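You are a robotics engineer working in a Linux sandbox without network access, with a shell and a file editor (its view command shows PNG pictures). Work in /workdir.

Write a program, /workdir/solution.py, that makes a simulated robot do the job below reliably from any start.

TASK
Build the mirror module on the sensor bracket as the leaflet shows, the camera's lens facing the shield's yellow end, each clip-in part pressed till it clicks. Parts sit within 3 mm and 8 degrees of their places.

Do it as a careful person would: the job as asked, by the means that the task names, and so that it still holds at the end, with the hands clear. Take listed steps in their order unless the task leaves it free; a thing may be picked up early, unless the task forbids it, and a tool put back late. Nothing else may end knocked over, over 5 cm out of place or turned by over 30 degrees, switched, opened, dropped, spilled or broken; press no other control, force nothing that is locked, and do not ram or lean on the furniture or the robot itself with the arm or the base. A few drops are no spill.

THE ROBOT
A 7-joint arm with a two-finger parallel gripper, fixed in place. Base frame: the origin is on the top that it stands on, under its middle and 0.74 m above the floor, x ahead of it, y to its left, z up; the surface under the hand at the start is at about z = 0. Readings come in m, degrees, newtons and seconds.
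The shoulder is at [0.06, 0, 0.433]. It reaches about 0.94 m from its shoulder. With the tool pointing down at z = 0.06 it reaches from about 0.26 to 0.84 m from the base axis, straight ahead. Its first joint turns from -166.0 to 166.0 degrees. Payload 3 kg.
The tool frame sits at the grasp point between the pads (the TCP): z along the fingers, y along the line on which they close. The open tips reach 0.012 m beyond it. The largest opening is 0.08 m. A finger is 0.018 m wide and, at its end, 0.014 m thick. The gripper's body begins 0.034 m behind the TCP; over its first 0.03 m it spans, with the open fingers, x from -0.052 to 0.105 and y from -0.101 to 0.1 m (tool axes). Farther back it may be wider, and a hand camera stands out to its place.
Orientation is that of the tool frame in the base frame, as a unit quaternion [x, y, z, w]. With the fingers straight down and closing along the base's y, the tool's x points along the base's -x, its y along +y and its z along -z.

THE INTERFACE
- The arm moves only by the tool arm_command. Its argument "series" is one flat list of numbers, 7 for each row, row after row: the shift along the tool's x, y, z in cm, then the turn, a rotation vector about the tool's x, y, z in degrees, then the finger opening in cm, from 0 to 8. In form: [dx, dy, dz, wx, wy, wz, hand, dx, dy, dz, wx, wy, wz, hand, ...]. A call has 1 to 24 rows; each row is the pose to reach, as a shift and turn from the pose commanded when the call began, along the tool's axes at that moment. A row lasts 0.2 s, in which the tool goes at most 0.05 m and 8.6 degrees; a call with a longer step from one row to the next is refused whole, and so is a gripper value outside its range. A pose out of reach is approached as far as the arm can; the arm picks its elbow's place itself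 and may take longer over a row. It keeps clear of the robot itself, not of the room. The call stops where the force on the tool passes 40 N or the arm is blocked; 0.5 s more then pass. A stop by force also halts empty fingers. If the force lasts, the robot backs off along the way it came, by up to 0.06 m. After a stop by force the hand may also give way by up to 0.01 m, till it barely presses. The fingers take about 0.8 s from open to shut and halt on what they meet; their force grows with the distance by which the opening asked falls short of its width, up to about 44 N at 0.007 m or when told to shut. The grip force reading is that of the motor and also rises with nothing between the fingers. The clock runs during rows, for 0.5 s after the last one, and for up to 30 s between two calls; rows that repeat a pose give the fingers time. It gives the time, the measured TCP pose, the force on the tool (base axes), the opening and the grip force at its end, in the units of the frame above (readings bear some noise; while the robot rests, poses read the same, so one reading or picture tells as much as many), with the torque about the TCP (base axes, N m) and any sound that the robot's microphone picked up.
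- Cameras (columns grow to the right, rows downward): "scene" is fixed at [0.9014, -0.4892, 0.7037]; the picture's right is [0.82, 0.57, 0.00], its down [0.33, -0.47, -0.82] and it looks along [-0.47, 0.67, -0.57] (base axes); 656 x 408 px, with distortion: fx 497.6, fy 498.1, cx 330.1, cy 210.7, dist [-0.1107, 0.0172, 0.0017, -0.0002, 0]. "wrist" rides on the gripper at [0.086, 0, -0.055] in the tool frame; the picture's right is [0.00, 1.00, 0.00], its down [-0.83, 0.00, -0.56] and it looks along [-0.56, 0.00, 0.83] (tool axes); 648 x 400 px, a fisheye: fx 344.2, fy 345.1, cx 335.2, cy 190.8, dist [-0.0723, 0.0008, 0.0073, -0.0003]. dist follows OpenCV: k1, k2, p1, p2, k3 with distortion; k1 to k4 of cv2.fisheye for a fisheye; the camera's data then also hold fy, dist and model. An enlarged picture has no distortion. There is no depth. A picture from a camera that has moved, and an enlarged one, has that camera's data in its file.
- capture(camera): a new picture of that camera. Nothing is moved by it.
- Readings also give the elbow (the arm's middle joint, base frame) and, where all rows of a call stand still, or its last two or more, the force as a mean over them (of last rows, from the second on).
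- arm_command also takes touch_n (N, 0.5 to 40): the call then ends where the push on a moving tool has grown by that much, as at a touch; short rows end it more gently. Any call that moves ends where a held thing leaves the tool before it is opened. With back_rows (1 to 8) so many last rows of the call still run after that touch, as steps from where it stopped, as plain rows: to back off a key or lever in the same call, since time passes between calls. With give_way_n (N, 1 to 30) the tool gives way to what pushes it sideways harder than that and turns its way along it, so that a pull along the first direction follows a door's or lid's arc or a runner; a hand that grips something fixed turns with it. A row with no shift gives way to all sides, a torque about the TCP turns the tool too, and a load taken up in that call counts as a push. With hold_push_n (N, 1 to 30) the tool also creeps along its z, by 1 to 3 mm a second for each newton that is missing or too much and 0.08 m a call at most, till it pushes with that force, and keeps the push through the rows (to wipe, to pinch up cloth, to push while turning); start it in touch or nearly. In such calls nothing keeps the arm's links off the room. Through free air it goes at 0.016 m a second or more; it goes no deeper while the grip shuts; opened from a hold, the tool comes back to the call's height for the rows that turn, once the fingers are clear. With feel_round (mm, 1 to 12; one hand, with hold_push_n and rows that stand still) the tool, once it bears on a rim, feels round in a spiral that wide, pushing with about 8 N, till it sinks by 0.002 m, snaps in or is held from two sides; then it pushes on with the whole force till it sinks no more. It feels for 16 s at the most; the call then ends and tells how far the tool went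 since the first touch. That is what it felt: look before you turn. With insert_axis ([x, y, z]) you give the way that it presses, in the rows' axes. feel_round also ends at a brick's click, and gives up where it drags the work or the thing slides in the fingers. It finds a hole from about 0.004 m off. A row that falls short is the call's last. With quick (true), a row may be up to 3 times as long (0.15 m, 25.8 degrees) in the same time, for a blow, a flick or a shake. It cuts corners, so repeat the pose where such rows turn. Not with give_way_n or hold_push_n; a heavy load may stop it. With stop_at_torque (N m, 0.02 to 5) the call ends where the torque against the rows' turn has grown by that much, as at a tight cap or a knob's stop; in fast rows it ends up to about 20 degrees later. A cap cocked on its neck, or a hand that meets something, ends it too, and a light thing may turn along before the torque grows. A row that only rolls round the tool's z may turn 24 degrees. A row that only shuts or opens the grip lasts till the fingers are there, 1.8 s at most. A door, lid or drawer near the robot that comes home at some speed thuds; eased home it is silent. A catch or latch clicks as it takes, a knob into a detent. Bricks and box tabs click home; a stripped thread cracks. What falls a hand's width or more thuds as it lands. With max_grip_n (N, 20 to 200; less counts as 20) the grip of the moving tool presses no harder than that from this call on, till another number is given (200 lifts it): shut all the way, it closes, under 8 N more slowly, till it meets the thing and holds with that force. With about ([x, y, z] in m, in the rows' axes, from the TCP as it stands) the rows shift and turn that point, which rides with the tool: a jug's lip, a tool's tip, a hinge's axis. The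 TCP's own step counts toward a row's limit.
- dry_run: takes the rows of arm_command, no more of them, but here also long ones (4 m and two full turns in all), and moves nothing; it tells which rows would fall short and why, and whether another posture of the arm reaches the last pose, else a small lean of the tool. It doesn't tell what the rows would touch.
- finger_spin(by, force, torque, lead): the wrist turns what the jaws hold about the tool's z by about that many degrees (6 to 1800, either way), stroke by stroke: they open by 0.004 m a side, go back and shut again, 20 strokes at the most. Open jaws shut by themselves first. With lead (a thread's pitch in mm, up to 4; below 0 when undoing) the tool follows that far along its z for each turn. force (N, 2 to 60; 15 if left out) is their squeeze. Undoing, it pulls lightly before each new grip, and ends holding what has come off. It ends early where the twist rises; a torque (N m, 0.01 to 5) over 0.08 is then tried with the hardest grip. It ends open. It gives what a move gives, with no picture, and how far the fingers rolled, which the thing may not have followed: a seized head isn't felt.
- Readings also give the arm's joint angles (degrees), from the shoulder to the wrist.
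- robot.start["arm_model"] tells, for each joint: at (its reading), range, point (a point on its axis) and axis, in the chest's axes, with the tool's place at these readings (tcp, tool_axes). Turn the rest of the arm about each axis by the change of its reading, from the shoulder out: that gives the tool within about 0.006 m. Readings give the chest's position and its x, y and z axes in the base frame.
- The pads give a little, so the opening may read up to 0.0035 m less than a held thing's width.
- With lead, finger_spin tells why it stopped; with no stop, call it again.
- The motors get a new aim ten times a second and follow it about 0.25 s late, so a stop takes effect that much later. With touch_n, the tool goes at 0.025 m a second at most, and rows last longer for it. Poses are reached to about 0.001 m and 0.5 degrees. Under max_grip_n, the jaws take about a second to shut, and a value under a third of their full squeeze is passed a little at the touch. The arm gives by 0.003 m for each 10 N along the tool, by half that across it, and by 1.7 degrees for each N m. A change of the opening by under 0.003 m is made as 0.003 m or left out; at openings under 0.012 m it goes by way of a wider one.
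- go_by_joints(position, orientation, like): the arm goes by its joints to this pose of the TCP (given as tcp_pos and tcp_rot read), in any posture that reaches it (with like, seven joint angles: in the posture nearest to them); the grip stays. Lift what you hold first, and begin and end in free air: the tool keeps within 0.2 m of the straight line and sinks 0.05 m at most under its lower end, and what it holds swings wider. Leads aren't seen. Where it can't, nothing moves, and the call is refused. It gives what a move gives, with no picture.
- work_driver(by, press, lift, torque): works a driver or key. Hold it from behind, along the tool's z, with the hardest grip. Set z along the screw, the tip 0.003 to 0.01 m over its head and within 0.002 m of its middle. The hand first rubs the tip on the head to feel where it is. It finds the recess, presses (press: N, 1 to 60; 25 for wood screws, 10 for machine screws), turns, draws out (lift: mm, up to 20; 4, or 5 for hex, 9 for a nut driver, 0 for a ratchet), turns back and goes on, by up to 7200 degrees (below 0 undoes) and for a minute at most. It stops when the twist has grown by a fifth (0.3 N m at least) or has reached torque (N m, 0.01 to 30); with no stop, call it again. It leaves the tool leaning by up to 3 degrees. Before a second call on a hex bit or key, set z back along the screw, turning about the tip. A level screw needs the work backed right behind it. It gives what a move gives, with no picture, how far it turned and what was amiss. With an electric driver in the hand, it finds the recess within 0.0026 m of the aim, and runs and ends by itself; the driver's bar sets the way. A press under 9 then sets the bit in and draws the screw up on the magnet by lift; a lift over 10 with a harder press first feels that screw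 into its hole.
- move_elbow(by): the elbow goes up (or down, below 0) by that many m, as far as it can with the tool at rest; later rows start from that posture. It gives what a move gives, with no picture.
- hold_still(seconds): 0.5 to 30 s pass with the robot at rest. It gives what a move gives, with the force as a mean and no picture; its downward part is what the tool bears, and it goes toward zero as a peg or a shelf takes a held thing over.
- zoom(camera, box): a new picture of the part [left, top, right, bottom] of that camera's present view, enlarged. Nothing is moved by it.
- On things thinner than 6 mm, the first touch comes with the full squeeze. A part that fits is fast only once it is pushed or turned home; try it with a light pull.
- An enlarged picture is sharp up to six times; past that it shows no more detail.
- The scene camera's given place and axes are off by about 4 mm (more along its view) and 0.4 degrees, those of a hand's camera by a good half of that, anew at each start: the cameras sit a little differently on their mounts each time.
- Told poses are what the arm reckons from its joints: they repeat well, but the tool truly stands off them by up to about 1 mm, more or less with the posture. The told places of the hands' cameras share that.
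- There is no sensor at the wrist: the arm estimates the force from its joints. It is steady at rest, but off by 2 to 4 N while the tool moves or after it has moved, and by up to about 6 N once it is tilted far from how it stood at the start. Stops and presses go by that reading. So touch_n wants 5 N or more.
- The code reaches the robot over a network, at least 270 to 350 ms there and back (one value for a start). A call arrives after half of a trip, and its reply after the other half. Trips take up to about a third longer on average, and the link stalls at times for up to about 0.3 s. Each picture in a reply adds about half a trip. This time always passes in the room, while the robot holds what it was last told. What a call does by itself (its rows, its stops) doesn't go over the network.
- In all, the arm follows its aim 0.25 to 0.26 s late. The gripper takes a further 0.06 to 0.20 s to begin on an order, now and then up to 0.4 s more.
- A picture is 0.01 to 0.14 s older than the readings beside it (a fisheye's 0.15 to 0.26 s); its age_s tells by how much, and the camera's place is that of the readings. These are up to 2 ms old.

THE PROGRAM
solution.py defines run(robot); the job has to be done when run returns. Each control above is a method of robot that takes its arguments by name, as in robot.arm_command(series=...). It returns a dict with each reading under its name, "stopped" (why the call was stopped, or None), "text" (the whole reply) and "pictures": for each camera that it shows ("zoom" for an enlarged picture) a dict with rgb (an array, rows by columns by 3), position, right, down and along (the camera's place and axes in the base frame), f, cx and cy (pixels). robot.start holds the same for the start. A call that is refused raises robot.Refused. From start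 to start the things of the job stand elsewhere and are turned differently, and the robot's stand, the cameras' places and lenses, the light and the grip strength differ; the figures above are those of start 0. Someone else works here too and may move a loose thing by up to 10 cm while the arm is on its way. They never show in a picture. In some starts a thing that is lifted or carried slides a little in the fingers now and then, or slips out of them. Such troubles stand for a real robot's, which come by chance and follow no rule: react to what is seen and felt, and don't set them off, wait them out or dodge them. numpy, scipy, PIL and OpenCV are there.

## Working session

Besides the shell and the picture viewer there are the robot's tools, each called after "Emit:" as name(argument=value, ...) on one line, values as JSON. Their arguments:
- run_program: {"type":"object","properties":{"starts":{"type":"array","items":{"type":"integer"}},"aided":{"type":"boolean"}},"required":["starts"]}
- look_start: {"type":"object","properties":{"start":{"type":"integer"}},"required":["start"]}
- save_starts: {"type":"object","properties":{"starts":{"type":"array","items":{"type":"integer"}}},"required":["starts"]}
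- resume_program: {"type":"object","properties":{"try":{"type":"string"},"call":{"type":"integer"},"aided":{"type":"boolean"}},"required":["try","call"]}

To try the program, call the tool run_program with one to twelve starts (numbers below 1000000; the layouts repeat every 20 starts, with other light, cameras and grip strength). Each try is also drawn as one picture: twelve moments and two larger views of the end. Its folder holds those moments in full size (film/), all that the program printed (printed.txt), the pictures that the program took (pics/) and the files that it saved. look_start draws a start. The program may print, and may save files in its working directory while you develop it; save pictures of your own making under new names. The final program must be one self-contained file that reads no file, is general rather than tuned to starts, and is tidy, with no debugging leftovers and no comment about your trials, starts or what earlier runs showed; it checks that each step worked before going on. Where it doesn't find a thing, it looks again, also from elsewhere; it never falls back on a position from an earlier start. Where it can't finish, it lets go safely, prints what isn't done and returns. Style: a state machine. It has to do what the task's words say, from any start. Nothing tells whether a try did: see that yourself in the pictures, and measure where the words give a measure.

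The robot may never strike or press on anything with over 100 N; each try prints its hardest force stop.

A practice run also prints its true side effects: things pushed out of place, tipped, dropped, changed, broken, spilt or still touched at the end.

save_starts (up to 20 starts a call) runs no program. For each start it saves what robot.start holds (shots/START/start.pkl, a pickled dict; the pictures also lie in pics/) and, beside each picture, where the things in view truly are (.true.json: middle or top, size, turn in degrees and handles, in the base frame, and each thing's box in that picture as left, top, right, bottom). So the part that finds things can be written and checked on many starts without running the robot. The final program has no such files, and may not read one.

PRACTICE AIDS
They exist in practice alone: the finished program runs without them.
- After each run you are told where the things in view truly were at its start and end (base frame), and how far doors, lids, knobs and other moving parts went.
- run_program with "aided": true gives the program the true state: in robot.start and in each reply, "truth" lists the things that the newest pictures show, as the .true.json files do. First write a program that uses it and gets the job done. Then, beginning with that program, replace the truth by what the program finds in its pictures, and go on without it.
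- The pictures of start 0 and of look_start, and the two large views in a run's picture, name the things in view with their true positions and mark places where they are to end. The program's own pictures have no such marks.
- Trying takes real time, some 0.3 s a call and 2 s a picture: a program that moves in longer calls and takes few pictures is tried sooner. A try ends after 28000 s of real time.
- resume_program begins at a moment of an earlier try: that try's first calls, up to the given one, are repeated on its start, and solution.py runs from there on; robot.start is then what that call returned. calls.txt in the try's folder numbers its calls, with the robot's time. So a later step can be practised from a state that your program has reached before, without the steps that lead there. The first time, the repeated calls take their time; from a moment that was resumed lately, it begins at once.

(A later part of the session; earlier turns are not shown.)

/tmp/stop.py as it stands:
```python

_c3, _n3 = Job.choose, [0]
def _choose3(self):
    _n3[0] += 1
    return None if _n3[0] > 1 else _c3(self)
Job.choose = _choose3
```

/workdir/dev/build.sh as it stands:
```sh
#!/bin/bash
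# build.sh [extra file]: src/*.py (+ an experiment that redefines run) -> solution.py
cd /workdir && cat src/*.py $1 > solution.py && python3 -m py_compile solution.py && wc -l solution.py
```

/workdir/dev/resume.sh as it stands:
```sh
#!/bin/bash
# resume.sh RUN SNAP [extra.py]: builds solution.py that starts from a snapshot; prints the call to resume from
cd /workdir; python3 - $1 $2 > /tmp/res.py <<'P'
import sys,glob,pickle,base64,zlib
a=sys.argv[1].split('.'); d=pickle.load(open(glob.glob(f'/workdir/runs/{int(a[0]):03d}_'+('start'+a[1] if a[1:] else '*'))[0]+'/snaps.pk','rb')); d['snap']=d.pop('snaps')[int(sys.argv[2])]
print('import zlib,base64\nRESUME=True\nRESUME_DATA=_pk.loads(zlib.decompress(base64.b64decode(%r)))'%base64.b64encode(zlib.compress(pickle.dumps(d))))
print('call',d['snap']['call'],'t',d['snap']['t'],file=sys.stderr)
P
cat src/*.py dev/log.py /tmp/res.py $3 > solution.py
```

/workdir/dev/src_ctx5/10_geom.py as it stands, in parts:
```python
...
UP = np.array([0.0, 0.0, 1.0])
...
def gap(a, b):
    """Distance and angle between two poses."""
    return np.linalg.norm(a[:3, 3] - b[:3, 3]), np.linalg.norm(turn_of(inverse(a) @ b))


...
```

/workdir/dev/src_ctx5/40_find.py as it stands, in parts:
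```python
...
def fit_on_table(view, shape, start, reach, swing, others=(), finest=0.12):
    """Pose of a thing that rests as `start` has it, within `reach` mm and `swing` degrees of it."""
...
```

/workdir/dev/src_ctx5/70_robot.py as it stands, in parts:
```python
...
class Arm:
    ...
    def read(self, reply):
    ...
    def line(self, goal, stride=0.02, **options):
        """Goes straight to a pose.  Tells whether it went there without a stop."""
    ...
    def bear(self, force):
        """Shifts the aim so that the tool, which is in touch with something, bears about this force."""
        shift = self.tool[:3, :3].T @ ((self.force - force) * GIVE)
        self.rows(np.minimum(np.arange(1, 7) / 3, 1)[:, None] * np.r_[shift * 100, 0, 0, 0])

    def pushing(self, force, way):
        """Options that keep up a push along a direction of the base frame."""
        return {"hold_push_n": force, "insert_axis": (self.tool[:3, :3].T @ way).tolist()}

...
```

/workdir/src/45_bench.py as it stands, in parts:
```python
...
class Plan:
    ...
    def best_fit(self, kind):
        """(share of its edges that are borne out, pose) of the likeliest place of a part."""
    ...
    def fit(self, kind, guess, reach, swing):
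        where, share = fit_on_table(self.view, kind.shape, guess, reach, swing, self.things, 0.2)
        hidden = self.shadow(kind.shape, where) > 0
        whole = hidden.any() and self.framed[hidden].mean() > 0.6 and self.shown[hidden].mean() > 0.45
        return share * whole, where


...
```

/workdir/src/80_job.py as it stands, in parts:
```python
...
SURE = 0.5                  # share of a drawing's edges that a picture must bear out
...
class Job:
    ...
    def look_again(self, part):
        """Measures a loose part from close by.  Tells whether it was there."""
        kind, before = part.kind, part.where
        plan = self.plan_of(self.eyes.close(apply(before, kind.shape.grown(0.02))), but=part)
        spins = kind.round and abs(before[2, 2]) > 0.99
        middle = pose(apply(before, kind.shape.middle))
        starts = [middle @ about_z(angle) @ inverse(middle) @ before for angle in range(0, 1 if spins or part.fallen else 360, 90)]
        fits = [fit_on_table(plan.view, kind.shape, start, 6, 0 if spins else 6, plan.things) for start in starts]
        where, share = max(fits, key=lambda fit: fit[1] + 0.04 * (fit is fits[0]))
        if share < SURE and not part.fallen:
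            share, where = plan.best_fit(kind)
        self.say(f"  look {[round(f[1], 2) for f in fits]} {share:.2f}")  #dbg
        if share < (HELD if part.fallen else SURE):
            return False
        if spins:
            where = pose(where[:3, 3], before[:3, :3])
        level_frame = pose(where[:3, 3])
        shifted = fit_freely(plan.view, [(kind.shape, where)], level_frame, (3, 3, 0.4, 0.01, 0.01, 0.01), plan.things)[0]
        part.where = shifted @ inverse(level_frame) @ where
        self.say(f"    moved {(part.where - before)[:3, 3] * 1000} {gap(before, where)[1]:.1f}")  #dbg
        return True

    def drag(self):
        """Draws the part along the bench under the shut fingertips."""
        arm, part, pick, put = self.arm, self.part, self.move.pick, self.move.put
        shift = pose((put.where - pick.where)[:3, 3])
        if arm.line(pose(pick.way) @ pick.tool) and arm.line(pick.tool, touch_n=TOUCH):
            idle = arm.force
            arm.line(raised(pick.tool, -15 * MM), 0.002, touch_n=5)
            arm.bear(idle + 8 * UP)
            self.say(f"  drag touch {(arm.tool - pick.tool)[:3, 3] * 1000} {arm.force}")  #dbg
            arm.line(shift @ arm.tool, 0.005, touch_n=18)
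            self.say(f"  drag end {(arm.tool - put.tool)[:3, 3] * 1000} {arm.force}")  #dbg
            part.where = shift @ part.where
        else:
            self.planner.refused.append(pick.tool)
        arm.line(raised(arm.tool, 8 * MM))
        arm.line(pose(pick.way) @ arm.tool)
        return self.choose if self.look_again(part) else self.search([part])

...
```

```bash
cd /workdir; cat src/45_bench.py src/47_hunt.py
```

```text
# -------------------------------------------------------------------------------- reading the bench

CELL = 2 * MM
BENCH_LOW, BENCH_CELLS = np.array([-0.8, -0.4, 0.0]), (800, 410)          # in the bracket's frame
STREWN = np.zeros(BENCH_CELLS, bool)                                      # where parts may lie
STREWN[60:-60, 22:-30] = True
CARTON_HEIGHT = 0.13                                                      # allowed for a carton till it is measured


def ramp(values, zero, one):
    return np.clip((values - zero) / (one - zero), 0, 1).astype(np.float32)


def tones_of(rgb, table):
    """How far each pixel shows each tone, judged against the table's colour."""
    logs = np.log(rgb + 6.0) - np.log(table + 6.0)
    light, warm = logs.mean(axis=-1), logs[..., 0] - logs[..., 2]
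    green = logs[..., 1] - (logs[..., 0] + logs[..., 2]) / 2
    blue, orange = ramp(warm, -0.3, -0.6), ramp(warm, 0.45, 0.8)
    dark = ramp(light, -0.5, -0.8) * (1 - blue)
    plain = ramp(np.abs(warm), 0.35, 0.2)
    grey = np.maximum(ramp(green, -0.015, -0.04), ramp(np.abs(light + 0.05), 0.25, 0.4)) * plain
    paper = ramp(logs[..., 0] - logs[..., 1], 0.025, 0.06) * ramp(warm, 0.4, 0.3) * ramp(light, -0.6, -0.4)
    bare = ramp(np.abs(warm), 0.16, 0.1) * ramp(np.abs(green), 0.06, 0.04) * ramp(light, -0.55, -0.4) * (1 - grey)
    return {"dark": dark, "blue": blue, "orange": orange, "grey": grey, "paper": paper, "bare": bare,
            "card": ramp(warm, 0.45, 0.6) * ramp(light, -1.2, -0.9)}


def bench_points(bracket, every=1):
    i, j = np.meshgrid(*[np.arange(every // 2, count, every) for count in BENCH_CELLS], indexing="ij")
    return apply(bracket, BENCH_LOW + CELL * np.stack([i, j, 0 * i], axis=-1))


class Plan:
    """A picture laid onto the bench top.  `things` are (shape, pose) that hide some of it."""

    def __init__(self, view, bracket, things):
        self.view, self.bracket, self.things = view, bracket, []
        self.eye = apply(inverse(bracket), view.camera[:3, 3])
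        local = apply(inverse(view.camera), bench_points(bracket).reshape(-1, 3))
        pixels = view.pixels(local)
        self.framed = (view.shows(pixels) & (local[:, 2] > 0.55 * np.linalg.norm(local, axis=1))).reshape(BENCH_CELLS)
        self.shown = self.framed.copy()
        for shape, where in things:
            self.hide(shape, where)
        rgb = sample(view.slopes(0.9)[0], pixels.reshape(*BENCH_CELLS, 2))
        colours = rgb[self.shown][::7] if self.shown.sum() > 50 else rgb[0]
        self.table = np.median(colours[colours.min(axis=1) >= 0.7 * np.percentile(colours.min(axis=1), 75)], axis=0)
        self.tones = tones_of(rgb, self.table)

    def hide(self, shape, where):
        self.things.append((shape, where))
        self.shown &= cv2.dilate(self.shadow(shape, where), np.ones((5, 5))) == 0

    def shadow(self, shape, where, corner=(0, 0), size=BENCH_CELLS):
        """The cells of a window on the bench that a thing hides."""
        mask = np.zeros(size, np.uint8)
        for solid in shape.solids:
            points = apply(inverse(self.bracket) @ where, solid) - self.eye
            on_top = self.eye + points * self.eye[2] / np.maximum(-points[:, 2:], 0.01)
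            cells = ((on_top - BENCH_LOW)[:, :2] / CELL - corner)[:, ::-1]
            cv2.fillConvexPoly(mask, cv2.convexHull(np.rint(cells * 8).astype(np.int32)), 1, shift=3)
        return mask

    def cartons(self):
        """The cells that show cardboard in large patches."""
        card = cv2.morphologyEx(((self.tones["card"] > 0.5) & self.shown).astype(np.uint8), cv2.MORPH_OPEN, np.ones((5, 5)))
        out = np.zeros(BENCH_CELLS, np.uint8)
        for contour in cv2.findContours(card, cv2.RETR_EXTERNAL, cv2.CHAIN_APPROX_SIMPLE)[0]:
            if cv2.contourArea(contour) > 0.0035 / CELL**2:
                cv2.drawContours(out, [contour], -1, 1, -1)
        return cv2.morphologyEx(out, cv2.MORPH_CLOSE, np.ones((25, 25))) > 0

    def patches(self):
        """Outlines of whatever lies on the bench and isn't known."""
        odd = (self.tones["bare"] < 0.5) & self.shown & ~self.cartons() & STREWN
        odd = cv2.morphologyEx(odd.astype(np.uint8), cv2.MORPH_CLOSE, np.ones((3, 3)))
        odd = cv2.morphologyEx(odd, cv2.MORPH_OPEN, np.ones((3, 3)))
        outlines = cv2.findContours(odd, cv2.RETR_EXTERNAL, cv2.CHAIN_APPROX_SIMPLE)[0]
        return [line for line in outlines if cv2.contourArea(line) > 0.00018 / CELL**2]

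    def points(self, outline):
        cells = outline.reshape(-1, 2)[:, ::-1]
        return apply(self.bracket, BENCH_LOW + CELL * level(cells, 0))

    def patches_like(self, kind, least):
        """(outline, cells) of the patches that have the part's tone and, by this share, the size of its least side."""
        side = least * np.prod(np.sort(kind.shape.high - kind.shape.low)[:2]) / CELL**2
        for outline in self.patches():
            patch = cv2.drawContours(np.zeros(BENCH_CELLS, np.float32), [outline], -1, 1.0, -1)
            if patch.sum() > side and np.sum(patch * self.tones[kind.tone]) > 0.6 * side:
                yield outline, patch

    def guesses(self, kind):
        """(score, pose), best first, wherever a patch has about the part's outline and tone."""
        found = [guess for outline, patch in self.patches_like(kind, 0.4)
                 for guess in self._matches(kind, patch, cv2.boundingRect(outline))]
        return sorted(found, key=lambda guess: -guess[0])

    def _matches(self, kind, patch, box):
        half = int(0.65 * np.linalg.norm(kind.shape.high - kind.shape.low) / CELL) + 12
        low, size = np.array(box[1::-1]), np.array(box[:1:-1])
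        middle = low + size // 2
        window = np.s_[low[0]:low[0] + size[0] + 2 * half, low[1]:low[1] + size[1] + 2 * half]
        filled = np.pad(np.where(self.shown, patch, np.float32(0.4)), half, constant_values=0.4)[window]
        tone = np.pad(self.tones[kind.tone] * self.shown, half)[window]
        seen_at = BENCH_LOW + CELL * np.r_[middle, 0]
        for rest in kind.rests:
            shrink = 1 - apply(rest, kind.shape.middle)[2] / self.eye[2]
            at = (self.eye + (seen_at - self.eye) * shrink) * [1, 1, 0]
            span = 360 / len(kind.turns) if abs(rest[2, 2]) > 0.9 else 360
            for yaw in np.arange(0, span, 6 if kind.radius > 0.05 else 15):
                where = pose(at) @ about_z(yaw) @ rest
                inside = self.shadow(kind.shape, self.bracket @ where, middle - half, (2 * half + 1,) * 2)
                ring = cv2.dilate(inside, np.ones((7, 7))) - inside
                inside, ring = ((mask / max(mask.sum(), 1)).astype(np.float32) for mask in (inside, ring))
                scores = cv2.matchTemplate(filled, inside - ring, cv2.TM_CCORR)
                scores *= ramp(cv2.matchTemplate(tone, inside, cv2.TM_CCORR), 0.05, 0.25)
                best = np.unravel_index(np.argmax(scores), scores.shape)
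                if scores[best] > 0.4:
                    yield scores[best], self.bracket @ pose(np.r_[low + best - middle, 0] * CELL * shrink) @ where

    def best_fit(self, kind):
        """(share of its edges that are borne out, pose) of the likeliest place of a part."""
        tried, best = [], (0.0, None)
        for _, guess in self.guesses(kind):
            if len(tried) < 6 + 3 * len(kind.rests) and not any(kind.alike(guess, other, 0.012, 25) for other in tried):
                tried.append(guess)
                best = max(best, self.fit(kind, guess, 6, 0 if kind.round else 10), key=first)
        return best

    def fit(self, kind, guess, reach, swing):
        where, share = fit_on_table(self.view, kind.shape, guess, reach, swing, self.things, 0.2)
        hidden = self.shadow(kind.shape, where) > 0
        whole = hidden.any() and self.framed[hidden].mean() > 0.6 and self.shown[hidden].mean() > 0.45
        return share * whole, where


def first(pair):
    return pair[0]


class Bench:
    """What the pictures have shown of the bench top, in cells of a centimetre."""

    def __init__(self, bracket):
        self.bracket, self.points = bracket, bench_points(bracket, 5)
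        self.table, self.card = np.zeros((2, *self.points.shape[:2]), bool)
        self.to_carton, self.cartons = np.ones(self.table.shape), []
        self.forget()

    def forget(self):
        self.looks = np.zeros(self.table.shape)

    def add(self, plan):
        shown, card = plan.shown[2::5, 2::5], plan.cartons()[2::5, 2::5] & STREWN[2::5, 2::5]
        bare = shown & (plan.tones["bare"][2::5, 2::5] > 0.5)
        steep = np.linalg.norm((self.points - plan.view.camera[:3, 3])[..., :2], axis=-1) < 1.3 * plan.eye[2]
        self.table |= bare
        self.card |= card
        self.looks += np.where((bare & steep) | card, 1, 0.3 * shown)

    def clear_of(self, cells, things):
        """Those of some cells on which none of these things stands."""
        cells = cells.copy()
        for (shape, where), height in itertools.product(things, (0.01, 0.08)):
            points = apply(inverse(where), self.points[cells] + height * UP)
            cells[cells] = shape.distance(points, np.zeros(len(points)), 1.0) > 0.016
        return cells

    def outline_cartons(self, things):
        """Cardboard that isn't one of the known things counts as a carton, and so does what is unseen next to it."""
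        unknown = self.clear_of(~self.table, things)
        boxes = (self.card & unknown).astype(np.uint8)
        for operation in (cv2.MORPH_CLOSE, cv2.MORPH_OPEN):
            boxes = cv2.morphologyEx(boxes, operation, np.ones((5, 5)))
        outlines = cv2.findContours(boxes, cv2.RETR_EXTERNAL, cv2.CHAIN_APPROX_NONE)[0]
        self.cartons = [self.points[outline[:, 0, 1], outline[:, 0, 0]] for outline in outlines]
        for _ in range(10):
            boxes |= cv2.dilate(boxes, np.ones((3, 3))) & unknown
        self.to_carton = (cv2.distanceTransform(1 - boxes, cv2.DIST_L2, 5) - 1.5) * 5 * CELL

    def was_bare(self, patch):
        """Whether a good part of this patch has been seen with nothing on it."""
        return np.sum(patch[2::5, 2::5] * self.table) > 0.3 * patch[2::5, 2::5].sum()

    def from_cartons(self, points):
        cells = ((apply(inverse(self.bracket), points) - BENCH_LOW)[:, :2] / (5 * CELL)).astype(int)
        cells = np.clip(cells, 0, np.subtract(self.table.shape, 1))
        return np.maximum(self.to_carton[cells[:, 0], cells[:, 1]], points[:, 2] - CARTON_HEIGHT)

    def bare_spots(self, radius):
        """Points with nothing but bench top, or parts that are known, this far round them."""
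        top = cv2.morphologyEx(self.table.astype(np.uint8), cv2.MORPH_CLOSE, np.ones((9, 9))) & STREWN[2::5, 2::5]
        apart = np.minimum(cv2.distanceTransform(top, cv2.DIST_L2, 5) * 5 * CELL, self.to_carton - 0.06)
        return self.points[::2, ::2][apart[::2, ::2] > radius]

    def unexplained(self, things, shoulder):
        """Cells within reach that no picture has shown bare and that no known thing stands on."""
        open_ = (self.looks < 0.9) & STREWN[2::5, 2::5] & (self.table | ~self.card)
        return self.clear_of(open_ & (np.linalg.norm((self.points - shoulder)[..., :2], axis=-1) < 0.93), things)


def fit_carton(plans, outline):
    """The shape and pose of a carton with about this outline, and the share of its edges that is borne out."""
    middle, size, yaw = cv2.minAreaRect(outline[:, :2].astype(np.float32))
    start = pose((*middle, 0)) @ about_z(yaw)

    def placer(view):
        back = inverse(view.camera)
        return lambda values: back @ slid(start, values) @ np.diag([*values[3:] / 100, 1])

    sights = [Sight(plan.view, CUBE, placer(plan.view), plan.things) for plan in plans]
    guesses = [np.r_[0, 0, 0, np.divide(size, MM), height] for height in range(50, 150, 12)]
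    fits = [settle(sights, guess, (10, 10, 5, 20, 20, 10), (8, 5, 3, 1.5, 0.8), guess) for guess in guesses]
    values, share = max(fits, key=lambda fit: fit[1])
    return Shape([block(*values[3:5], 0, values[5])], step=10), slid(start, values), share


def fit_leaflet(plans):
    """Where the leaflet stands behind the bracket: paper within its outline and none round it."""
    def rim(out):
        line = lattice((-210 - out, -out, 0), (210 + out, 298 + out, 0), 30)
        edge = (np.abs(line[:, 0]) > 209 + out) | (np.abs(line[:, 1] - 149) > 148 + out)
        return apply(pose((0, -0.0965, 0)) @ about_x(62.8), line[edge] * MM)

    papers = [tones_of(plan.view.slopes(1.5)[0], plan.table)["paper"] for plan in plans]
    best, spans = np.array([0, 0.3, 0]), np.array([0.27, 0.15, 32])
    for cells, band in ((19, 22), (9, 10), (7, 6)):
        trials = best + spans * np.array(list(itertools.product(np.linspace(-1, 1, cells), repeat=3)))
        turns = Rotation.from_euler("z", trials[:, 2:], degrees=True).as_matrix()
        places = plans[0].bracket @ poses(trials * [1, 1, 0], turns)
        scores = np.zeros(len(trials))
        for plan, paper in zip(plans, papers):
            for points, sign in ((rim(-band), 1), (rim(band), -1)):
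                local = apply(inverse(plan.view.camera) @ places, points).reshape(-1, 3)
                pixels = plan.view.pixels(local)
                shown = plan.view.shows(pixels) & (local[:, 2] > 0.5 * np.linalg.norm(local, axis=1))
                values = sample(paper, pixels.reshape(len(trials), -1, 2))
                scores += sign * np.mean((values - 0.4) * shown.reshape(values.shape), axis=1)
        best, spans = trials[np.argmax(scores)], 3 * spans / (cells - 1)
    return places[np.argmax(scores)], scores.max()


# ------------------------------------------------------------------- finding a part that has fallen

BINS, STROKES = 8, 48       # directions into which edges are sorted; points of an outline
WINDOW = 12                 # an outline lies within so many cells of its middle
QUARTERS = poses(np.zeros((24, 3)), Rotation.create_group("O").as_matrix())

Fit = namedtuple("Fit", "evidence share where")


def globe(half_turns):
    """Directions, twelve degrees apart, on so many half turns of a sphere (none: on a meridian)."""
    found = []
    for polar in np.radians(np.arange(0, 181, 12)):
        count = max(round(15 * half_turns * np.sin(polar)), 1)
        found += [(np.sin(polar) * np.cos(way), np.sin(polar) * np.sin(way), np.cos(polar))
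                  for way in np.arange(count) * np.pi * half_turns / count]
    return np.array(found)


def bin_of(directions):
    return np.rint(np.arctan2(directions[..., 1], directions[..., 0]) * BINS / np.pi).astype(int) % BINS


class Traces:
    """What a picture shows that the known things, (shape, pose), don't account for."""

    def __init__(self, view, things, tone):
        self.view, self.things = view, things
        smooth, du, dv = view.slopes(0.9)
        sharpness = np.hypot(du, dv) - np.hypot(*view.slopes(2.0)[1:])
        channel = np.argmax(sharpness, axis=2)[..., None]
        du, dv, sharpness = (np.take_along_axis(image, channel, 2)[..., 0] * 1e4 / (smooth.mean(axis=2) + 40)
                             for image in (du, dv, sharpness))
        edges = cv2.Canny(du.astype(np.int16), dv.astype(np.int16), 130, 260, L2gradient=True) > 0
        grain = cv2.medianBlur(np.uint8(np.minimum(np.hypot(du, dv), 150)), 31)
        edges &= (sharpness > 90) & (np.hypot(du, dv) > 3.0 * grain)
        ways = bin_of(np.stack([-dv, du], axis=-1))
        known = np.zeros((BINS, *edges.shape), np.uint8)
        for k, (shape, where) in enumerate(things):
            local = inverse(view.camera) @ where
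            index = Sight(view, shape, lambda _: local, things[:k] + things[k + 1:]).in_sight(None, 9999)
            ends = [view.pixels(apply(local, shape.points[index] + side * shape.tangents[index])) for side in (-MM, MM)]
            for a, b, way in zip(*np.rint(ends).astype(int), bin_of(ends[1] - ends[0])):
                cv2.line(known[way], a, b, 1, 3)
        near = [[(way + turn_) % BINS for turn_ in (-1, 0, 1)] for way in range(BINS)]
        fresh = np.array([edges & (ways == way) & ~known[near[way]].any(axis=0) for way in range(BINS)])
        self.edges = fresh.any(axis=0).astype(np.float32)
        self.distances = np.array([cv2.distanceTransform(np.uint8(~fresh[bins].any(axis=0)), cv2.DIST_L2, 3) for bins in near])
        self.tone = tones_of(smooth, np.percentile(smooth[::4, ::4], 70, axis=(0, 1)))[tone]

    def scale(self, point):
        """Pixels to a metre at a point."""
        return self.view.focal[0] / max(apply(inverse(self.view.camera), point)[2], 0.05)

    def tone_at(self, points):
        pixels = self.view.project(points)
        u, v = pixels[self.view.shows(pixels)].astype(int).T
        return self.tone[v, u]

    def promise(self, spots, size):
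        """How much the picture looks like a part of this size at each spot."""
        blur = 0.55 * size * self.scale(spots.mean(axis=0))
        edges, tone = (cv2.GaussianBlur(image, (0, 0), blur) for image in (self.edges, self.tone))
        pixels = self.view.project(spots)
        shown = self.view.shows(pixels)
        u, v = (pixels * shown[:, None]).astype(int).T
        return np.where(shown, (edges * blur)[v, u] * (0.1 + np.sqrt(tone[v, u])), 0.05)

    def strokes(self, outlines, rotations, places):
        """Pixels and direction bins of the part's outline, in each of these poses of its middle."""
        points, tangents = outlines(rotations, self.view.camera[:3, 3] - places.mean(axis=0))
        pixels = self.view.project(points + places[:, None])
        return pixels, bin_of(self.view.project(points + places[:, None] + MM * tangents) - pixels)

    def scores(self, outlines, rotations, places, tolerance):
        """For each pose, the share of the outline that has edges near it."""
        pixels, ways = self.strokes(outlines, rotations, places)
        shown = self.view.shows(pixels)
        u, v = np.rint(pixels * shown[:, None]).astype(int).T
        apart = self.distances[ways, v, u] / max(tolerance * self.scale(places[0]), 1.5)
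        return np.where(shown, np.exp(-apart**2), 0.3).reshape(-1, STROKES).mean(axis=1)

    def all_scores(self, outlines, rotations, spots, cell):
        """The same, coarsely, for every rotation at every one of some spots that are close together."""
        middle = spots.mean(axis=0)
        origin, stride, side = self.view.project(middle)[0], cell * self.scale(middle), 2 * WINDOW + 1
        pixels, ways = self.strokes(outlines, rotations, middle[None])
        u, v = (np.clip(np.rint((pixels - origin) / stride), -WINDOW, WINDOW).astype(int) + WINDOW).T
        templates = csr_matrix((np.full(len(ways), 1 / STROKES, np.float32), (ways * side + v) * side + u,
                                np.arange(0, len(ways) + 1, STROKES)), (len(rotations), BINS * side**2))
        shifts, which = np.unique(np.rint((self.view.project(spots) - origin) / stride), axis=0, return_inverse=True)
        window = np.stack(np.meshgrid(*[np.arange(-WINDOW, WINDOW + 1)] * 2), axis=-1).reshape(-1, 1, 2)
        apart = np.vstack([sample(distance, origin + stride * (window + shifts)) for distance in self.distances]) / stride
        return np.ascontiguousarray((templates @ np.exp(-apart**2).astype(np.float32)).T)[which.ravel()]


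def outlines_of(shape):
    """A function that gives points and tangents of the shape's outline, for rotations and a way to the eye."""
    ways = globe(2)
    table = [shape.outline_from(shape.middle + way) for way in ways]
    table = np.array([index[np.linspace(0, len(index) - 1, STROKES).astype(int)] for index in table])

    def outlines(rotations, to_eye):
        index = table[np.argmax(to_eye @ rotations @ ways.T, axis=1)]
        return [vectors[index] @ rotations.transpose(0, 2, 1) for vectors in (shape.points - shape.middle, shape.tangents)]
    return outlines


def polish(traces, outlines, rotations, places, cell):
    """Moves each of many poses of a part's middle, by ever smaller steps, to where its outline fits best."""
    chance, brood = np.random.default_rng(0), 20
    for scale in 0.78**np.arange(8):
        steps = chance.normal(size=(brood, 6)) * scale * np.repeat([0.5 * cell, 4], 3) * (np.arange(brood) > 0)[:, None]
        turns = Rotation.from_rotvec(steps[:, 3:], degrees=True).as_matrix()
        rotations, places = (rotations[:, None] @ turns).reshape(-1, 3, 3), (places[:, None] + steps[:, :3]).reshape(-1, 3)
        scores = sum(trace.scores(outlines, rotations, places, cell * scale) for trace in traces).reshape(-1, brood)
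        order = np.argsort(-scores.max(axis=1))[:max(len(scores) * 3 // 4, 24)]
        best = order * brood + np.argmax(scores[order], axis=1)
        rotations, places = rotations[best], places[best]
    return poses(places, rotations)


def fit_anyhow(traces, shape, start):
    """Fit of a part that may be a little off in every way."""
    middle = pose(apply(start, shape.middle))

    def placer(view):
        back = inverse(view.camera) @ middle
        return lambda values: back @ nudge(values) @ inverse(middle) @ start

    sights = [Sight(trace.view, shape, placer(trace.view), trace.things) for trace in traces]
    values, share = settle(sights, np.zeros(6), (4, 4, 4, 6, 6, 6), (shape.size * 30, 0.5, 0.3, 0.2))
    where = middle @ nudge(values) @ inverse(middle) @ start
    inner = apply(where, shape.middle + 0.85 * (shape.points - shape.middle))
    tones = np.concatenate([trace.tone_at(inner[sight.in_sight(values, 9999)]) for trace, sight in zip(traces, sights)])
    whole = sum(len(shape.seen_from(apply(inverse(where), trace.view.camera[:3, 3]))) for trace in traces)
    if VERBOSE: print(f"      tone {tones.sum() / max(len(tones), 1):.2f} seen {len(tones) / max(whole, 1):.2f} share {share:.2f}")  #dbg
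    share *= ramp(len(tones) / max(whole, 1), 0.15, 0.35) * ramp(tones.sum() / max(len(tones), 1), 0.03, 0.13)
    return Fit((share - 0.3) * len(tones), share, where)


def best_of(traces, kind, middles, most):
    """The best fit from the first few different ones of these poses of the part's middle."""
    tried = []
    for guess in middles @ pose(-kind.shape.middle):
        if len(tried) < most and not any(kind.alike(guess, other, kind.shape.size / 5, 15) for other in tried):
            tried.append(guess)
    fits = [fit_anyhow(traces, kind.shape, guess) for guess in tried]
    if VERBOSE: print("   ", (middles[0, :3, 3] * 1000).round(), " ".join(f"{f.share:.2f}/{f.evidence:.0f}" for f in fits))  #dbg
    return max(fits, key=first)


def hunt(traces, kind, middle, radius, things, expected=None):
    """The best fit of a part that lies within `radius` of a point, in any way, on whatever is there."""
    shape, cell = kind.shape, kind.shape.size / 8
    across, up = np.arange(-radius - cell, radius + cell, cell), np.arange(np.min(shape.high - shape.low) / 2 - cell, 0.11, cell)
    spots = middle * [1, 1, 0] + np.stack(np.meshgrid(across, across, up), axis=-1).reshape(-1, 3)
    room = spots[:, 2].copy()
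    for other, where in things:
        room = np.minimum(room, other.distance(apply(inverse(where), spots), 0 * room, shape.size))
    spots = spots[(room > 0) & (room < shape.size)]
    promise = np.prod([trace.promise(spots, shape.size) for trace in traces], axis=0)
    tilts = [Rotation.align_vectors([UP], [way])[0].as_matrix() for way in globe(0 if kind.round else 2 / len(kind.turns))]
    rotations = np.array([turn([0, 0, yaw]) @ tilt for tilt in tilts for yaw in range(0, 360, 12)])
    lowest = np.min(rotations[:, 2] @ (shape.hull - shape.middle).T, axis=1)
    outlines = outlines_of(shape)
    fits = [] if expected is None else [fit_anyhow(traces, shape, expected)]
    while len(fits) < 8 and promise.any() and not any(fit.share > 0.6 for fit in fits):
        apart = np.abs((spots - spots[np.argmax(promise)]) * [1, 1, 0.7]).max(axis=1) / cell
        near = spots[apart < 6.5]
        promise *= ramp(apart, 6.5, 14)
        scores = sum(trace.all_scores(outlines, rotations, near, cell) for trace in traces)
        scores[near[:, 2:] + lowest < -1.5 * cell] = 0
        order = np.argsort(-scores.max(axis=0))[:160]
        fits.append(best_of(traces, kind, polish(traces, outlines, rotations[order], near[np.argmax(scores[:, order], axis=0)], cell), 3))
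    turned = max(fits, key=first).where @ pose(shape.middle) @ QUARTERS
    return max(*fits, best_of(traces, kind, polish(traces, outlines, turned[:, :3, :3], turned[:, :3, 3], cell), 8), key=first)
VERBOSE = False  #dbg
```

```bash
cd /workdir; python3 - <<'E'
s=open('src/80_job.py').read()
s=s.replace("""            arm.bear(idle + 8 * UP)
""","""            arm.bear(idle + 5 * UP)
""").replace("""arm.line(shift @ arm.tool, 0.005, touch_n=18)""","""arm.line(shift @ arm.tool, 0.0015, **arm.pushing(6, -UP))""")
s=s.replace("""        fits = [fit_on_table(plan.view, kind.shape, start, 6, 0 if spins else 6, plan.things) for start in starts]
        where, share = max(fits, key=lambda fit: fit[1] + 0.04 * (fit is fits[0]))
        if share < SURE and not part.fallen:
            share, where = plan.best_fit(kind)
""","""        fits = [fit_on_table(plan.view, kind.shape, start, reach, 0 if spins else reach, plan.things)
                for start, reach in [(before, 2), *itertools.product(starts, [6])]]
        where, share = max(fits, key=lambda fit: fit[1] + 0.04 * (gap(fit[0], before)[1] < 45))
        if share < 0.7 and not part.fallen:
            share, where = max((share, where), plan.best_fit(kind), key=first)
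""")
open('src/80_job.py','w').write(s)
E
dev/resume.sh 26.20 11 /tmp/stop.py
```

```text
call 153 t 300.8
```

Emit:
resume_program(try="026_start20", call=153, aided=true)

```text
start 20: the program ran to its end; ended at 337 s after 15 calls; force stops 0; side effects: none; picture: runs/030_start20/film.png
truly, at the start (base frame, m): sensor lens middle [0.592, -0.004, 0.006], turned 158.0 degrees; glare shield middle [0.208, 0.146, 0.011], turned -179.0 degrees; lane camera middle [0.328, 0.084, 0.011], turned 33.0 degrees; light sensor middle [0.623, 0.239, 0.008], turned -10.0 degrees; humidity sensor middle [0.65, 0.139, 0.009], turned -119.0 degrees; sensor cover middle [0.198, 0.287, 0.018], turned -71.0 degrees; sensor cover middle [0.024, 0.38, 0.018], turned 3.0 degrees; mirror stem middle [0.542, 0.148, 0.012], turned 114.0 degrees; mirror head middle [0.675, 0.35, 0.013], turned -170.0 degrees
truly, at the end (base frame, m): sensor lens middle [0.592, -0.004, 0.006], turned 158.0 degrees; glare shield middle [0.282, 0.247, 0.011], turned 106.0 degrees; lane camera middle [0.397, 0.277, 0.033], turned 0.0 degrees; light sensor middle [0.623, 0.239, 0.008], turned -10.0 degrees; humidity sensor middle [0.65, 0.139, 0.009], turned -119.0 degrees; sensor cover middle [0.198, 0.287, 0.018], turned -71.0 degrees; sensor cover middle [0.024, 0.38, 0.018], turned 3.0 degrees; mirror stem middle [0.542, 0.148, 0.012], turned 114.0 degrees; mirror head middle [0.675, 0.35, 0.013], turned -170.0 degrees; leaflet middle [0.442, 0.595, 0.133], turned -4.0 degrees; lens tissue carton middle [-0.14, 0.33, 0.033], turned -4.0 degrees
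Not fitted: glare shield, humidity sensor, sensor lens, light sensor, sensor cover, sensor cover, mirror stem, mirror head (None).
step 1
```

```bash
cd /workdir; cat runs/030_start20/log.txt | cut -c1-200
```

```text
 301 -- snap 0 call 153
 301 == glare shield: cost 0.2 w 0 lean 8 > 8 seat False tilt 0 > 0
 313   look [0.89, 0.62, 0.07, 0.26, 0.11] 0.89
 313     moved [-0.51 -0.26  0.13] 0.0
 324   drag touch [-0.05 -0.12 -3.76] [-0.3 -1.5  5. ]
 332   drag end [-0.27  0.03 -3.63] [-1.9 -2.7  5.3]
 336   look [0.9, 0.9, 0.1, 0.3, 0.13] 0.90
 336     moved [-0.07 -0.03  0.15] 0.1
```

```bash
cd /workdir; rm -rf dev/src_ctx7; cp -r src dev/src_ctx7; dev/build.sh dev/log.py
```

```text
2444 solution.py
```

Emit:
run_program(starts=[40,41,42,43,44,45,46,47,48,49])

```text
start 40: the program ran to its end; ended at 655 s after 322 calls; force stops 0; side effects: none; picture: runs/031_start40/film.png
truly, at the start (base frame, m): sensor lens middle [0.592, -0.004, 0.006], turned 158.0 degrees; glare shield middle [0.208, 0.146, 0.011], turned -179.0 degrees; lane camera middle [0.329, 0.084, 0.011], turned 33.0 degrees; light sensor middle [0.623, 0.239, 0.008], turned -10.0 degrees; humidity sensor middle [0.65, 0.139, 0.009], turned -119.0 degrees; sensor cover middle [0.198, 0.287, 0.018], turned -71.0 degrees; sensor cover middle [0.024, 0.38, 0.018], turned 3.0 degrees; mirror stem middle [0.542, 0.148, 0.012], turned 114.0 degrees; mirror head middle [0.675, 0.349, 0.013], turned -170.0 degrees; leaflet middle [0.442, 0.594, 0.133], turned -4.0 degrees
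truly, at the end (base frame, m): sensor cover middle [0.397, 0.3, 0.04], turned 0.0 degrees; sensor cover middle [0.483, 0.3, 0.04], turned 0.0 degrees; mirror stem middle [0.44, 0.203, 0.053], turned 0.0 degrees; mirror head middle [0.44, 0.203, 0.087], turned -180.0 degrees; leaflet middle [0.442, 0.594, 0.133], turned -4.0 degrees
The mirror module is built.
step 9

start 41: the program ran to its end; ended at 816 s after 410 calls; force stops 0; side effects: none; picture: runs/031_start41/film.png
truly, at the start (base frame, m): sensor lens middle [0.6, -0.231, 0.006], turned -44.0 degrees; glare shield middle [0.467, -0.325, 0.011], turned -113.0 degrees; lane camera middle [0.284, -0.095, 0.011], turned 2.0 degrees; light sensor middle [0.655, -0.406, 0.008], turned 114.0 degrees; humidity sensor middle [0.524, -0.407, 0.009], turned 56.0 degrees; sensor cover middle [0.329, 0.034, 0.018], turned -43.0 degrees; sensor cover middle [0.211, 0.177, 0.018], turned -124.0 degrees; mirror stem middle [0.669, -0.202, 0.012], turned -114.0 degrees; mirror head middle [0.627, -0.515, 0.013], turned 133.0 degrees; leaflet middle [0.732, 0.016, 0.133], turned -36.0 degrees
truly, at the end (base frame, m): sensor cover middle [0.554, -0.129, 0.04], turned -45.0 degrees; sensor cover middle [0.493, -0.069, 0.04], turned -45.0 degrees; mirror stem middle [0.455, -0.168, 0.053], turned 135.0 degrees; mirror head middle [0.455, -0.168, 0.087], turned 135.0 degrees; leaflet middle [0.732, 0.016, 0.133], turned -36.0 degrees
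The mirror module is built.
step 9

start 42: the program ran to its end; ended at 682 s after 345 calls; force stops 0; side effects: none; picture: runs/031_start42/film.png
truly, at the start (base frame, m): sensor lens middle [0.643, -0.516, 0.006], turned 90.0 degrees; glare shield middle [0.309, -0.169, 0.011], turned 13.0 degrees; lane camera middle [0.339, 0.099, 0.011], turned 9.0 degrees; light sensor middle [0.659, -0.139, 0.008], turned -48.0 degrees; humidity sensor middle [0.782, -0.104, 0.009], turned 46.0 degrees; sensor cover middle [0.225, 0.014, 0.018], turned -56.0 degrees; sensor cover middle [0.226, 0.267, 0.018], turned -66.0 degrees; mirror stem middle [0.582, -0.204, 0.012], turned -83.0 degrees; mirror head middle [0.598, -0.399, 0.013], turned 53.0 degrees; leaflet middle [0.638, 0.172, 0.133], turned -63.0 degrees
truly, at the end (base frame, m): sensor cover middle [0.483, -0.059, 0.04], turned -45.0 degrees; sensor cover middle [0.422, 0.002, 0.04], turned 135.0 degrees; mirror head middle [0.384, -0.097, 0.088], turned -45.0 degrees; leaflet middle [0.642, 0.173, 0.133], turned -62.0 degrees
The mirror module is built.
step 9

start 43: the program ran to its end; ended at 580 s after 291 calls; force stops 0; side effects: none; picture: runs/031_start43/film.png
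truly, at the start (base frame, m): sensor lens middle [0.598, 0.223, 0.006], turned -17.0 degrees; glare shield middle [0.276, 0.294, 0.011], turned -80.0 degrees; lane camera middle [0.274, 0.172, 0.011], turned -18.0 degrees; light sensor middle [0.375, 0.092, 0.008], turned -28.0 degrees; humidity sensor middle [0.871, 0.112, 0.009], turned -113.0 degrees; sensor cover middle [0.187, 0.254, 0.018], turned 7.0 degrees; sensor cover middle [0.127, 0.416, 0.018], turned 168.0 degrees; mirror stem middle [0.557, 0.052, 0.012], turned -68.0 degrees; mirror head middle [0.723, 0.356, 0.013], turned -172.0 degrees; leaflet middle [0.461, 0.564, 0.133], turned 7.0 degrees
truly, at the end (base frame, m): sensor cover middle [0.483, 0.3, 0.04], turned 0.0 degrees; sensor cover middle [0.397, 0.3, 0.04], turned 0.0 degrees; mirror stem middle [0.44, 0.203, 0.053], turned 0.0 degrees; mirror head middle [0.44, 0.203, 0.087], turned -180.0 degrees; leaflet middle [0.461, 0.564, 0.133], turned 7.0 degrees
The mirror module is built.
step 9

start 44: the program ran to its end; ended at 726 s after 344 calls; force stops 0; side effects: none; picture: runs/031_start44/film.png
truly, at the start (base frame, m): sensor lens middle [0.669, -0.187, 0.006], turned 129.0 degrees; glare shield middle [0.332, 0.079, 0.011], turned 151.0 degrees; lane camera middle [0.325, -0.276, 0.011], turned 178.0 degrees; light sensor middle [0.521, -0.384, 0.008], turned 164.0 degrees; humidity sensor middle [0.647, -0.479, 0.009], turned -49.0 degrees; sensor cover middle [0.255, -0.047, 0.018], turned -130.0 degrees; sensor cover middle [0.222, 0.11, 0.018], turned -67.0 degrees; mirror stem middle [0.608, -0.569, 0.012], turned -50.0 degrees; mirror head middle [0.785, -0.299, 0.013], turned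 121.0 degrees; leaflet middle [0.673, 0.127, 0.133], turned -47.0 degrees
truly, at the end (base frame, m): sensor cover middle [0.554, -0.129, 0.04], turned -45.0 degrees; sensor cover middle [0.493, -0.069, 0.04], turned -45.0 degrees; mirror stem middle [0.455, -0.168, 0.053], turned -45.0 degrees; mirror head middle [0.455, -0.168, 0.088], turned -45.0 degrees; leaflet middle [0.673, 0.127, 0.133], turned -47.0 degrees
The mirror module is built.
step 9

start 45: the program ran to its end; ended at 591 s after 292 calls; force stops 0; side effects: none; picture: runs/031_start45/film.png
truly, at the start (base frame, m): sensor lens middle [0.789, 0.088, 0.006], turned 39.0 degrees; glare shield middle [0.302, 0.036, 0.011], turned 133.0 degrees; lane camera middle [0.39, 0.081, 0.011], turned 170.0 degrees; light sensor middle [0.707, 0.08, 0.008], turned 72.0 degrees; humidity sensor middle [0.501, 0.122, 0.009], turned 40.0 degrees; sensor cover middle [0.232, 0.221, 0.018], turned 13.0 degrees; sensor cover middle [0.053, 0.412, 0.018], turned 131.0 degrees; mirror stem middle [0.6, 0.401, 0.012], turned 59.0 degrees; mirror head middle [0.662, 0.266, 0.013], turned -178.0 degrees
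truly, at the end (base frame, m): sensor cover middle [0.483, 0.3, 0.04], turned 0.0 degrees; sensor cover middle [0.397, 0.3, 0.04], turned -180.0 degrees; mirror head middle [0.44, 0.203, 0.087], turned 180.0 degrees; leaflet middle [0.49, 0.597, 0.133], turned 3.0 degrees
The mirror module is built.
step 9

start 46: the program ran to its end; ended at 668 s after 313 calls; force stops 0; side effects: none; picture: runs/031_start46/film.png
truly, at the start (base frame, m): sensor lens middle [0.849, 0.133, 0.006], turned 36.0 degrees; glare shield middle [0.427, 0.084, 0.011], turned 53.0 degrees; lane camera middle [0.302, 0.021, 0.011], turned -68.0 degrees; light sensor middle [0.637, 0.009, 0.008], turned -26.0 degrees; humidity sensor middle [0.489, 0.079, 0.009], turned -106.0 degrees; sensor cover middle [0.163, 0.242, 0.018], turned 2.0 degrees; sensor cover middle [0.157, 0.444, 0.018], turned 30.0 degrees; mirror stem middle [0.635, 0.23, 0.012], turned 135.0 degrees; mirror head middle [0.83, 0.289, 0.013], turned -46.0 degrees
truly, at the end (base frame, m): sensor cover middle [0.483, 0.3, 0.04], turned 180.0 degrees; sensor cover middle [0.397, 0.3, 0.04], turned 0.0 degrees; mirror stem middle [0.44, 0.203, 0.053], turned 0.0 degrees; mirror head middle [0.44, 0.203, 0.088], turned 0.0 degrees; leaflet middle [0.492, 0.541, 0.133], turned 5.0 degrees
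The mirror module is built.
step 9

start 47: the program ran to its end; ended at 876 s after 416 calls; force stops 0; side effects: none; picture: runs/031_start47/film.png
truly, at the start (base frame, m): sensor lens middle [0.709, 0.075, 0.006], turned 124.0 degrees; glare shield middle [0.229, 0.304, 0.011], turned 71.0 degrees; lane camera middle [0.425, 0.094, 0.011], turned 145.0 degrees; light sensor middle [0.572, 0.233, 0.008], turned 56.0 degrees; humidity sensor middle [0.463, 0.003, 0.009], turned -1.0 degrees; sensor cover middle [0.273, 0.052, 0.018], turned 10.0 degrees; sensor cover middle [0.066, 0.322, 0.018], turned 31.0 degrees; mirror stem middle [0.642, 0.146, 0.012], turned 81.0 degrees; mirror head middle [0.722, 0.263, 0.013], turned 25.0 degrees
truly, at the end (base frame, m): sensor cover middle [0.397, 0.3, 0.04], turned 0.0 degrees; sensor cover middle [0.483, 0.3, 0.04], turned 0.0 degrees; mirror stem middle [0.44, 0.203, 0.053], turned 0.0 degrees; mirror head middle [0.44, 0.203, 0.087], turned 0.0 degrees; leaflet middle [0.503, 0.563, 0.133], turned -11.0 degrees
The mirror module is built.
step 9

start 48: the program ran to its end; ended at 723 s after 360 calls; force stops 0; side effects: none; picture: runs/031_start48/film.png
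truly, at the start (base frame, m): sensor lens middle [0.638, 0.242, 0.006], turned -117.0 degrees; glare shield middle [0.302, 0.094, 0.011], turned 6.0 degrees; lane camera middle [0.471, 0.121, 0.011], turned 126.0 degrees; light sensor middle [0.593, 0.399, 0.008], turned -37.0 degrees; humidity sensor middle [0.633, 0.179, 0.009], turned -6.0 degrees; sensor cover middle [0.207, 0.195, 0.018], turned 0.0 degrees; sensor cover middle [0.215, 0.379, 0.018], turned -119.0 degrees; mirror stem middle [0.746, 0.143, 0.012], turned -86.0 degrees; mirror head middle [0.763, 0.298, 0.013], turned -88.0 degrees
truly, at the end (base frame, m): sensor cover middle [0.483, 0.3, 0.04], turned 0.0 degrees; sensor cover middle [0.397, 0.3, 0.04], turned 180.0 degrees; mirror head middle [0.44, 0.203, 0.087], turned -180.0 degrees; leaflet middle [0.433, 0.589, 0.133], turned -11.0 degrees
The mirror module is built.
step 9

start 49: the program ran to its end; ended at 709 s after 357 calls; force stops 0; side effects: none; picture: runs/031_start49/film.png
truly, at the start (base frame, m): sensor lens middle [0.618, 0.268, 0.006], turned 50.0 degrees; glare shield middle [0.26, 0.305, 0.011], turned 84.0 degrees; lane camera middle [0.283, 0.211, 0.011], turned 25.0 degrees; light sensor middle [0.82, 0.262, 0.008], turned -7.0 degrees; humidity sensor middle [0.648, 0.133, 0.009], turned 89.0 degrees; sensor cover middle [0.167, 0.214, 0.018], turned -4.0 degrees; sensor cover middle [0.055, 0.361, 0.018], turned 79.0 degrees; mirror stem middle [0.776, 0.167, 0.012], turned 152.0 degrees; mirror head middle [0.783, 0.346, 0.013], turned -180.0 degrees; leaflet middle [0.462, 0.509, 0.133], turned -6.0 degrees
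truly, at the end (base frame, m): sensor cover middle [0.483, 0.3, 0.04], turned 0.0 degrees; sensor cover middle [0.397, 0.3, 0.04], turned 0.0 degrees; mirror stem middle [0.546, 0.06, 0.031], turned -83.0 degrees; mirror head middle [0.783, 0.346, 0.013], turned -180.0 degrees
Not fitted: mirror stem, mirror head (too many tries to fetch the mirror stem).
step 7
```

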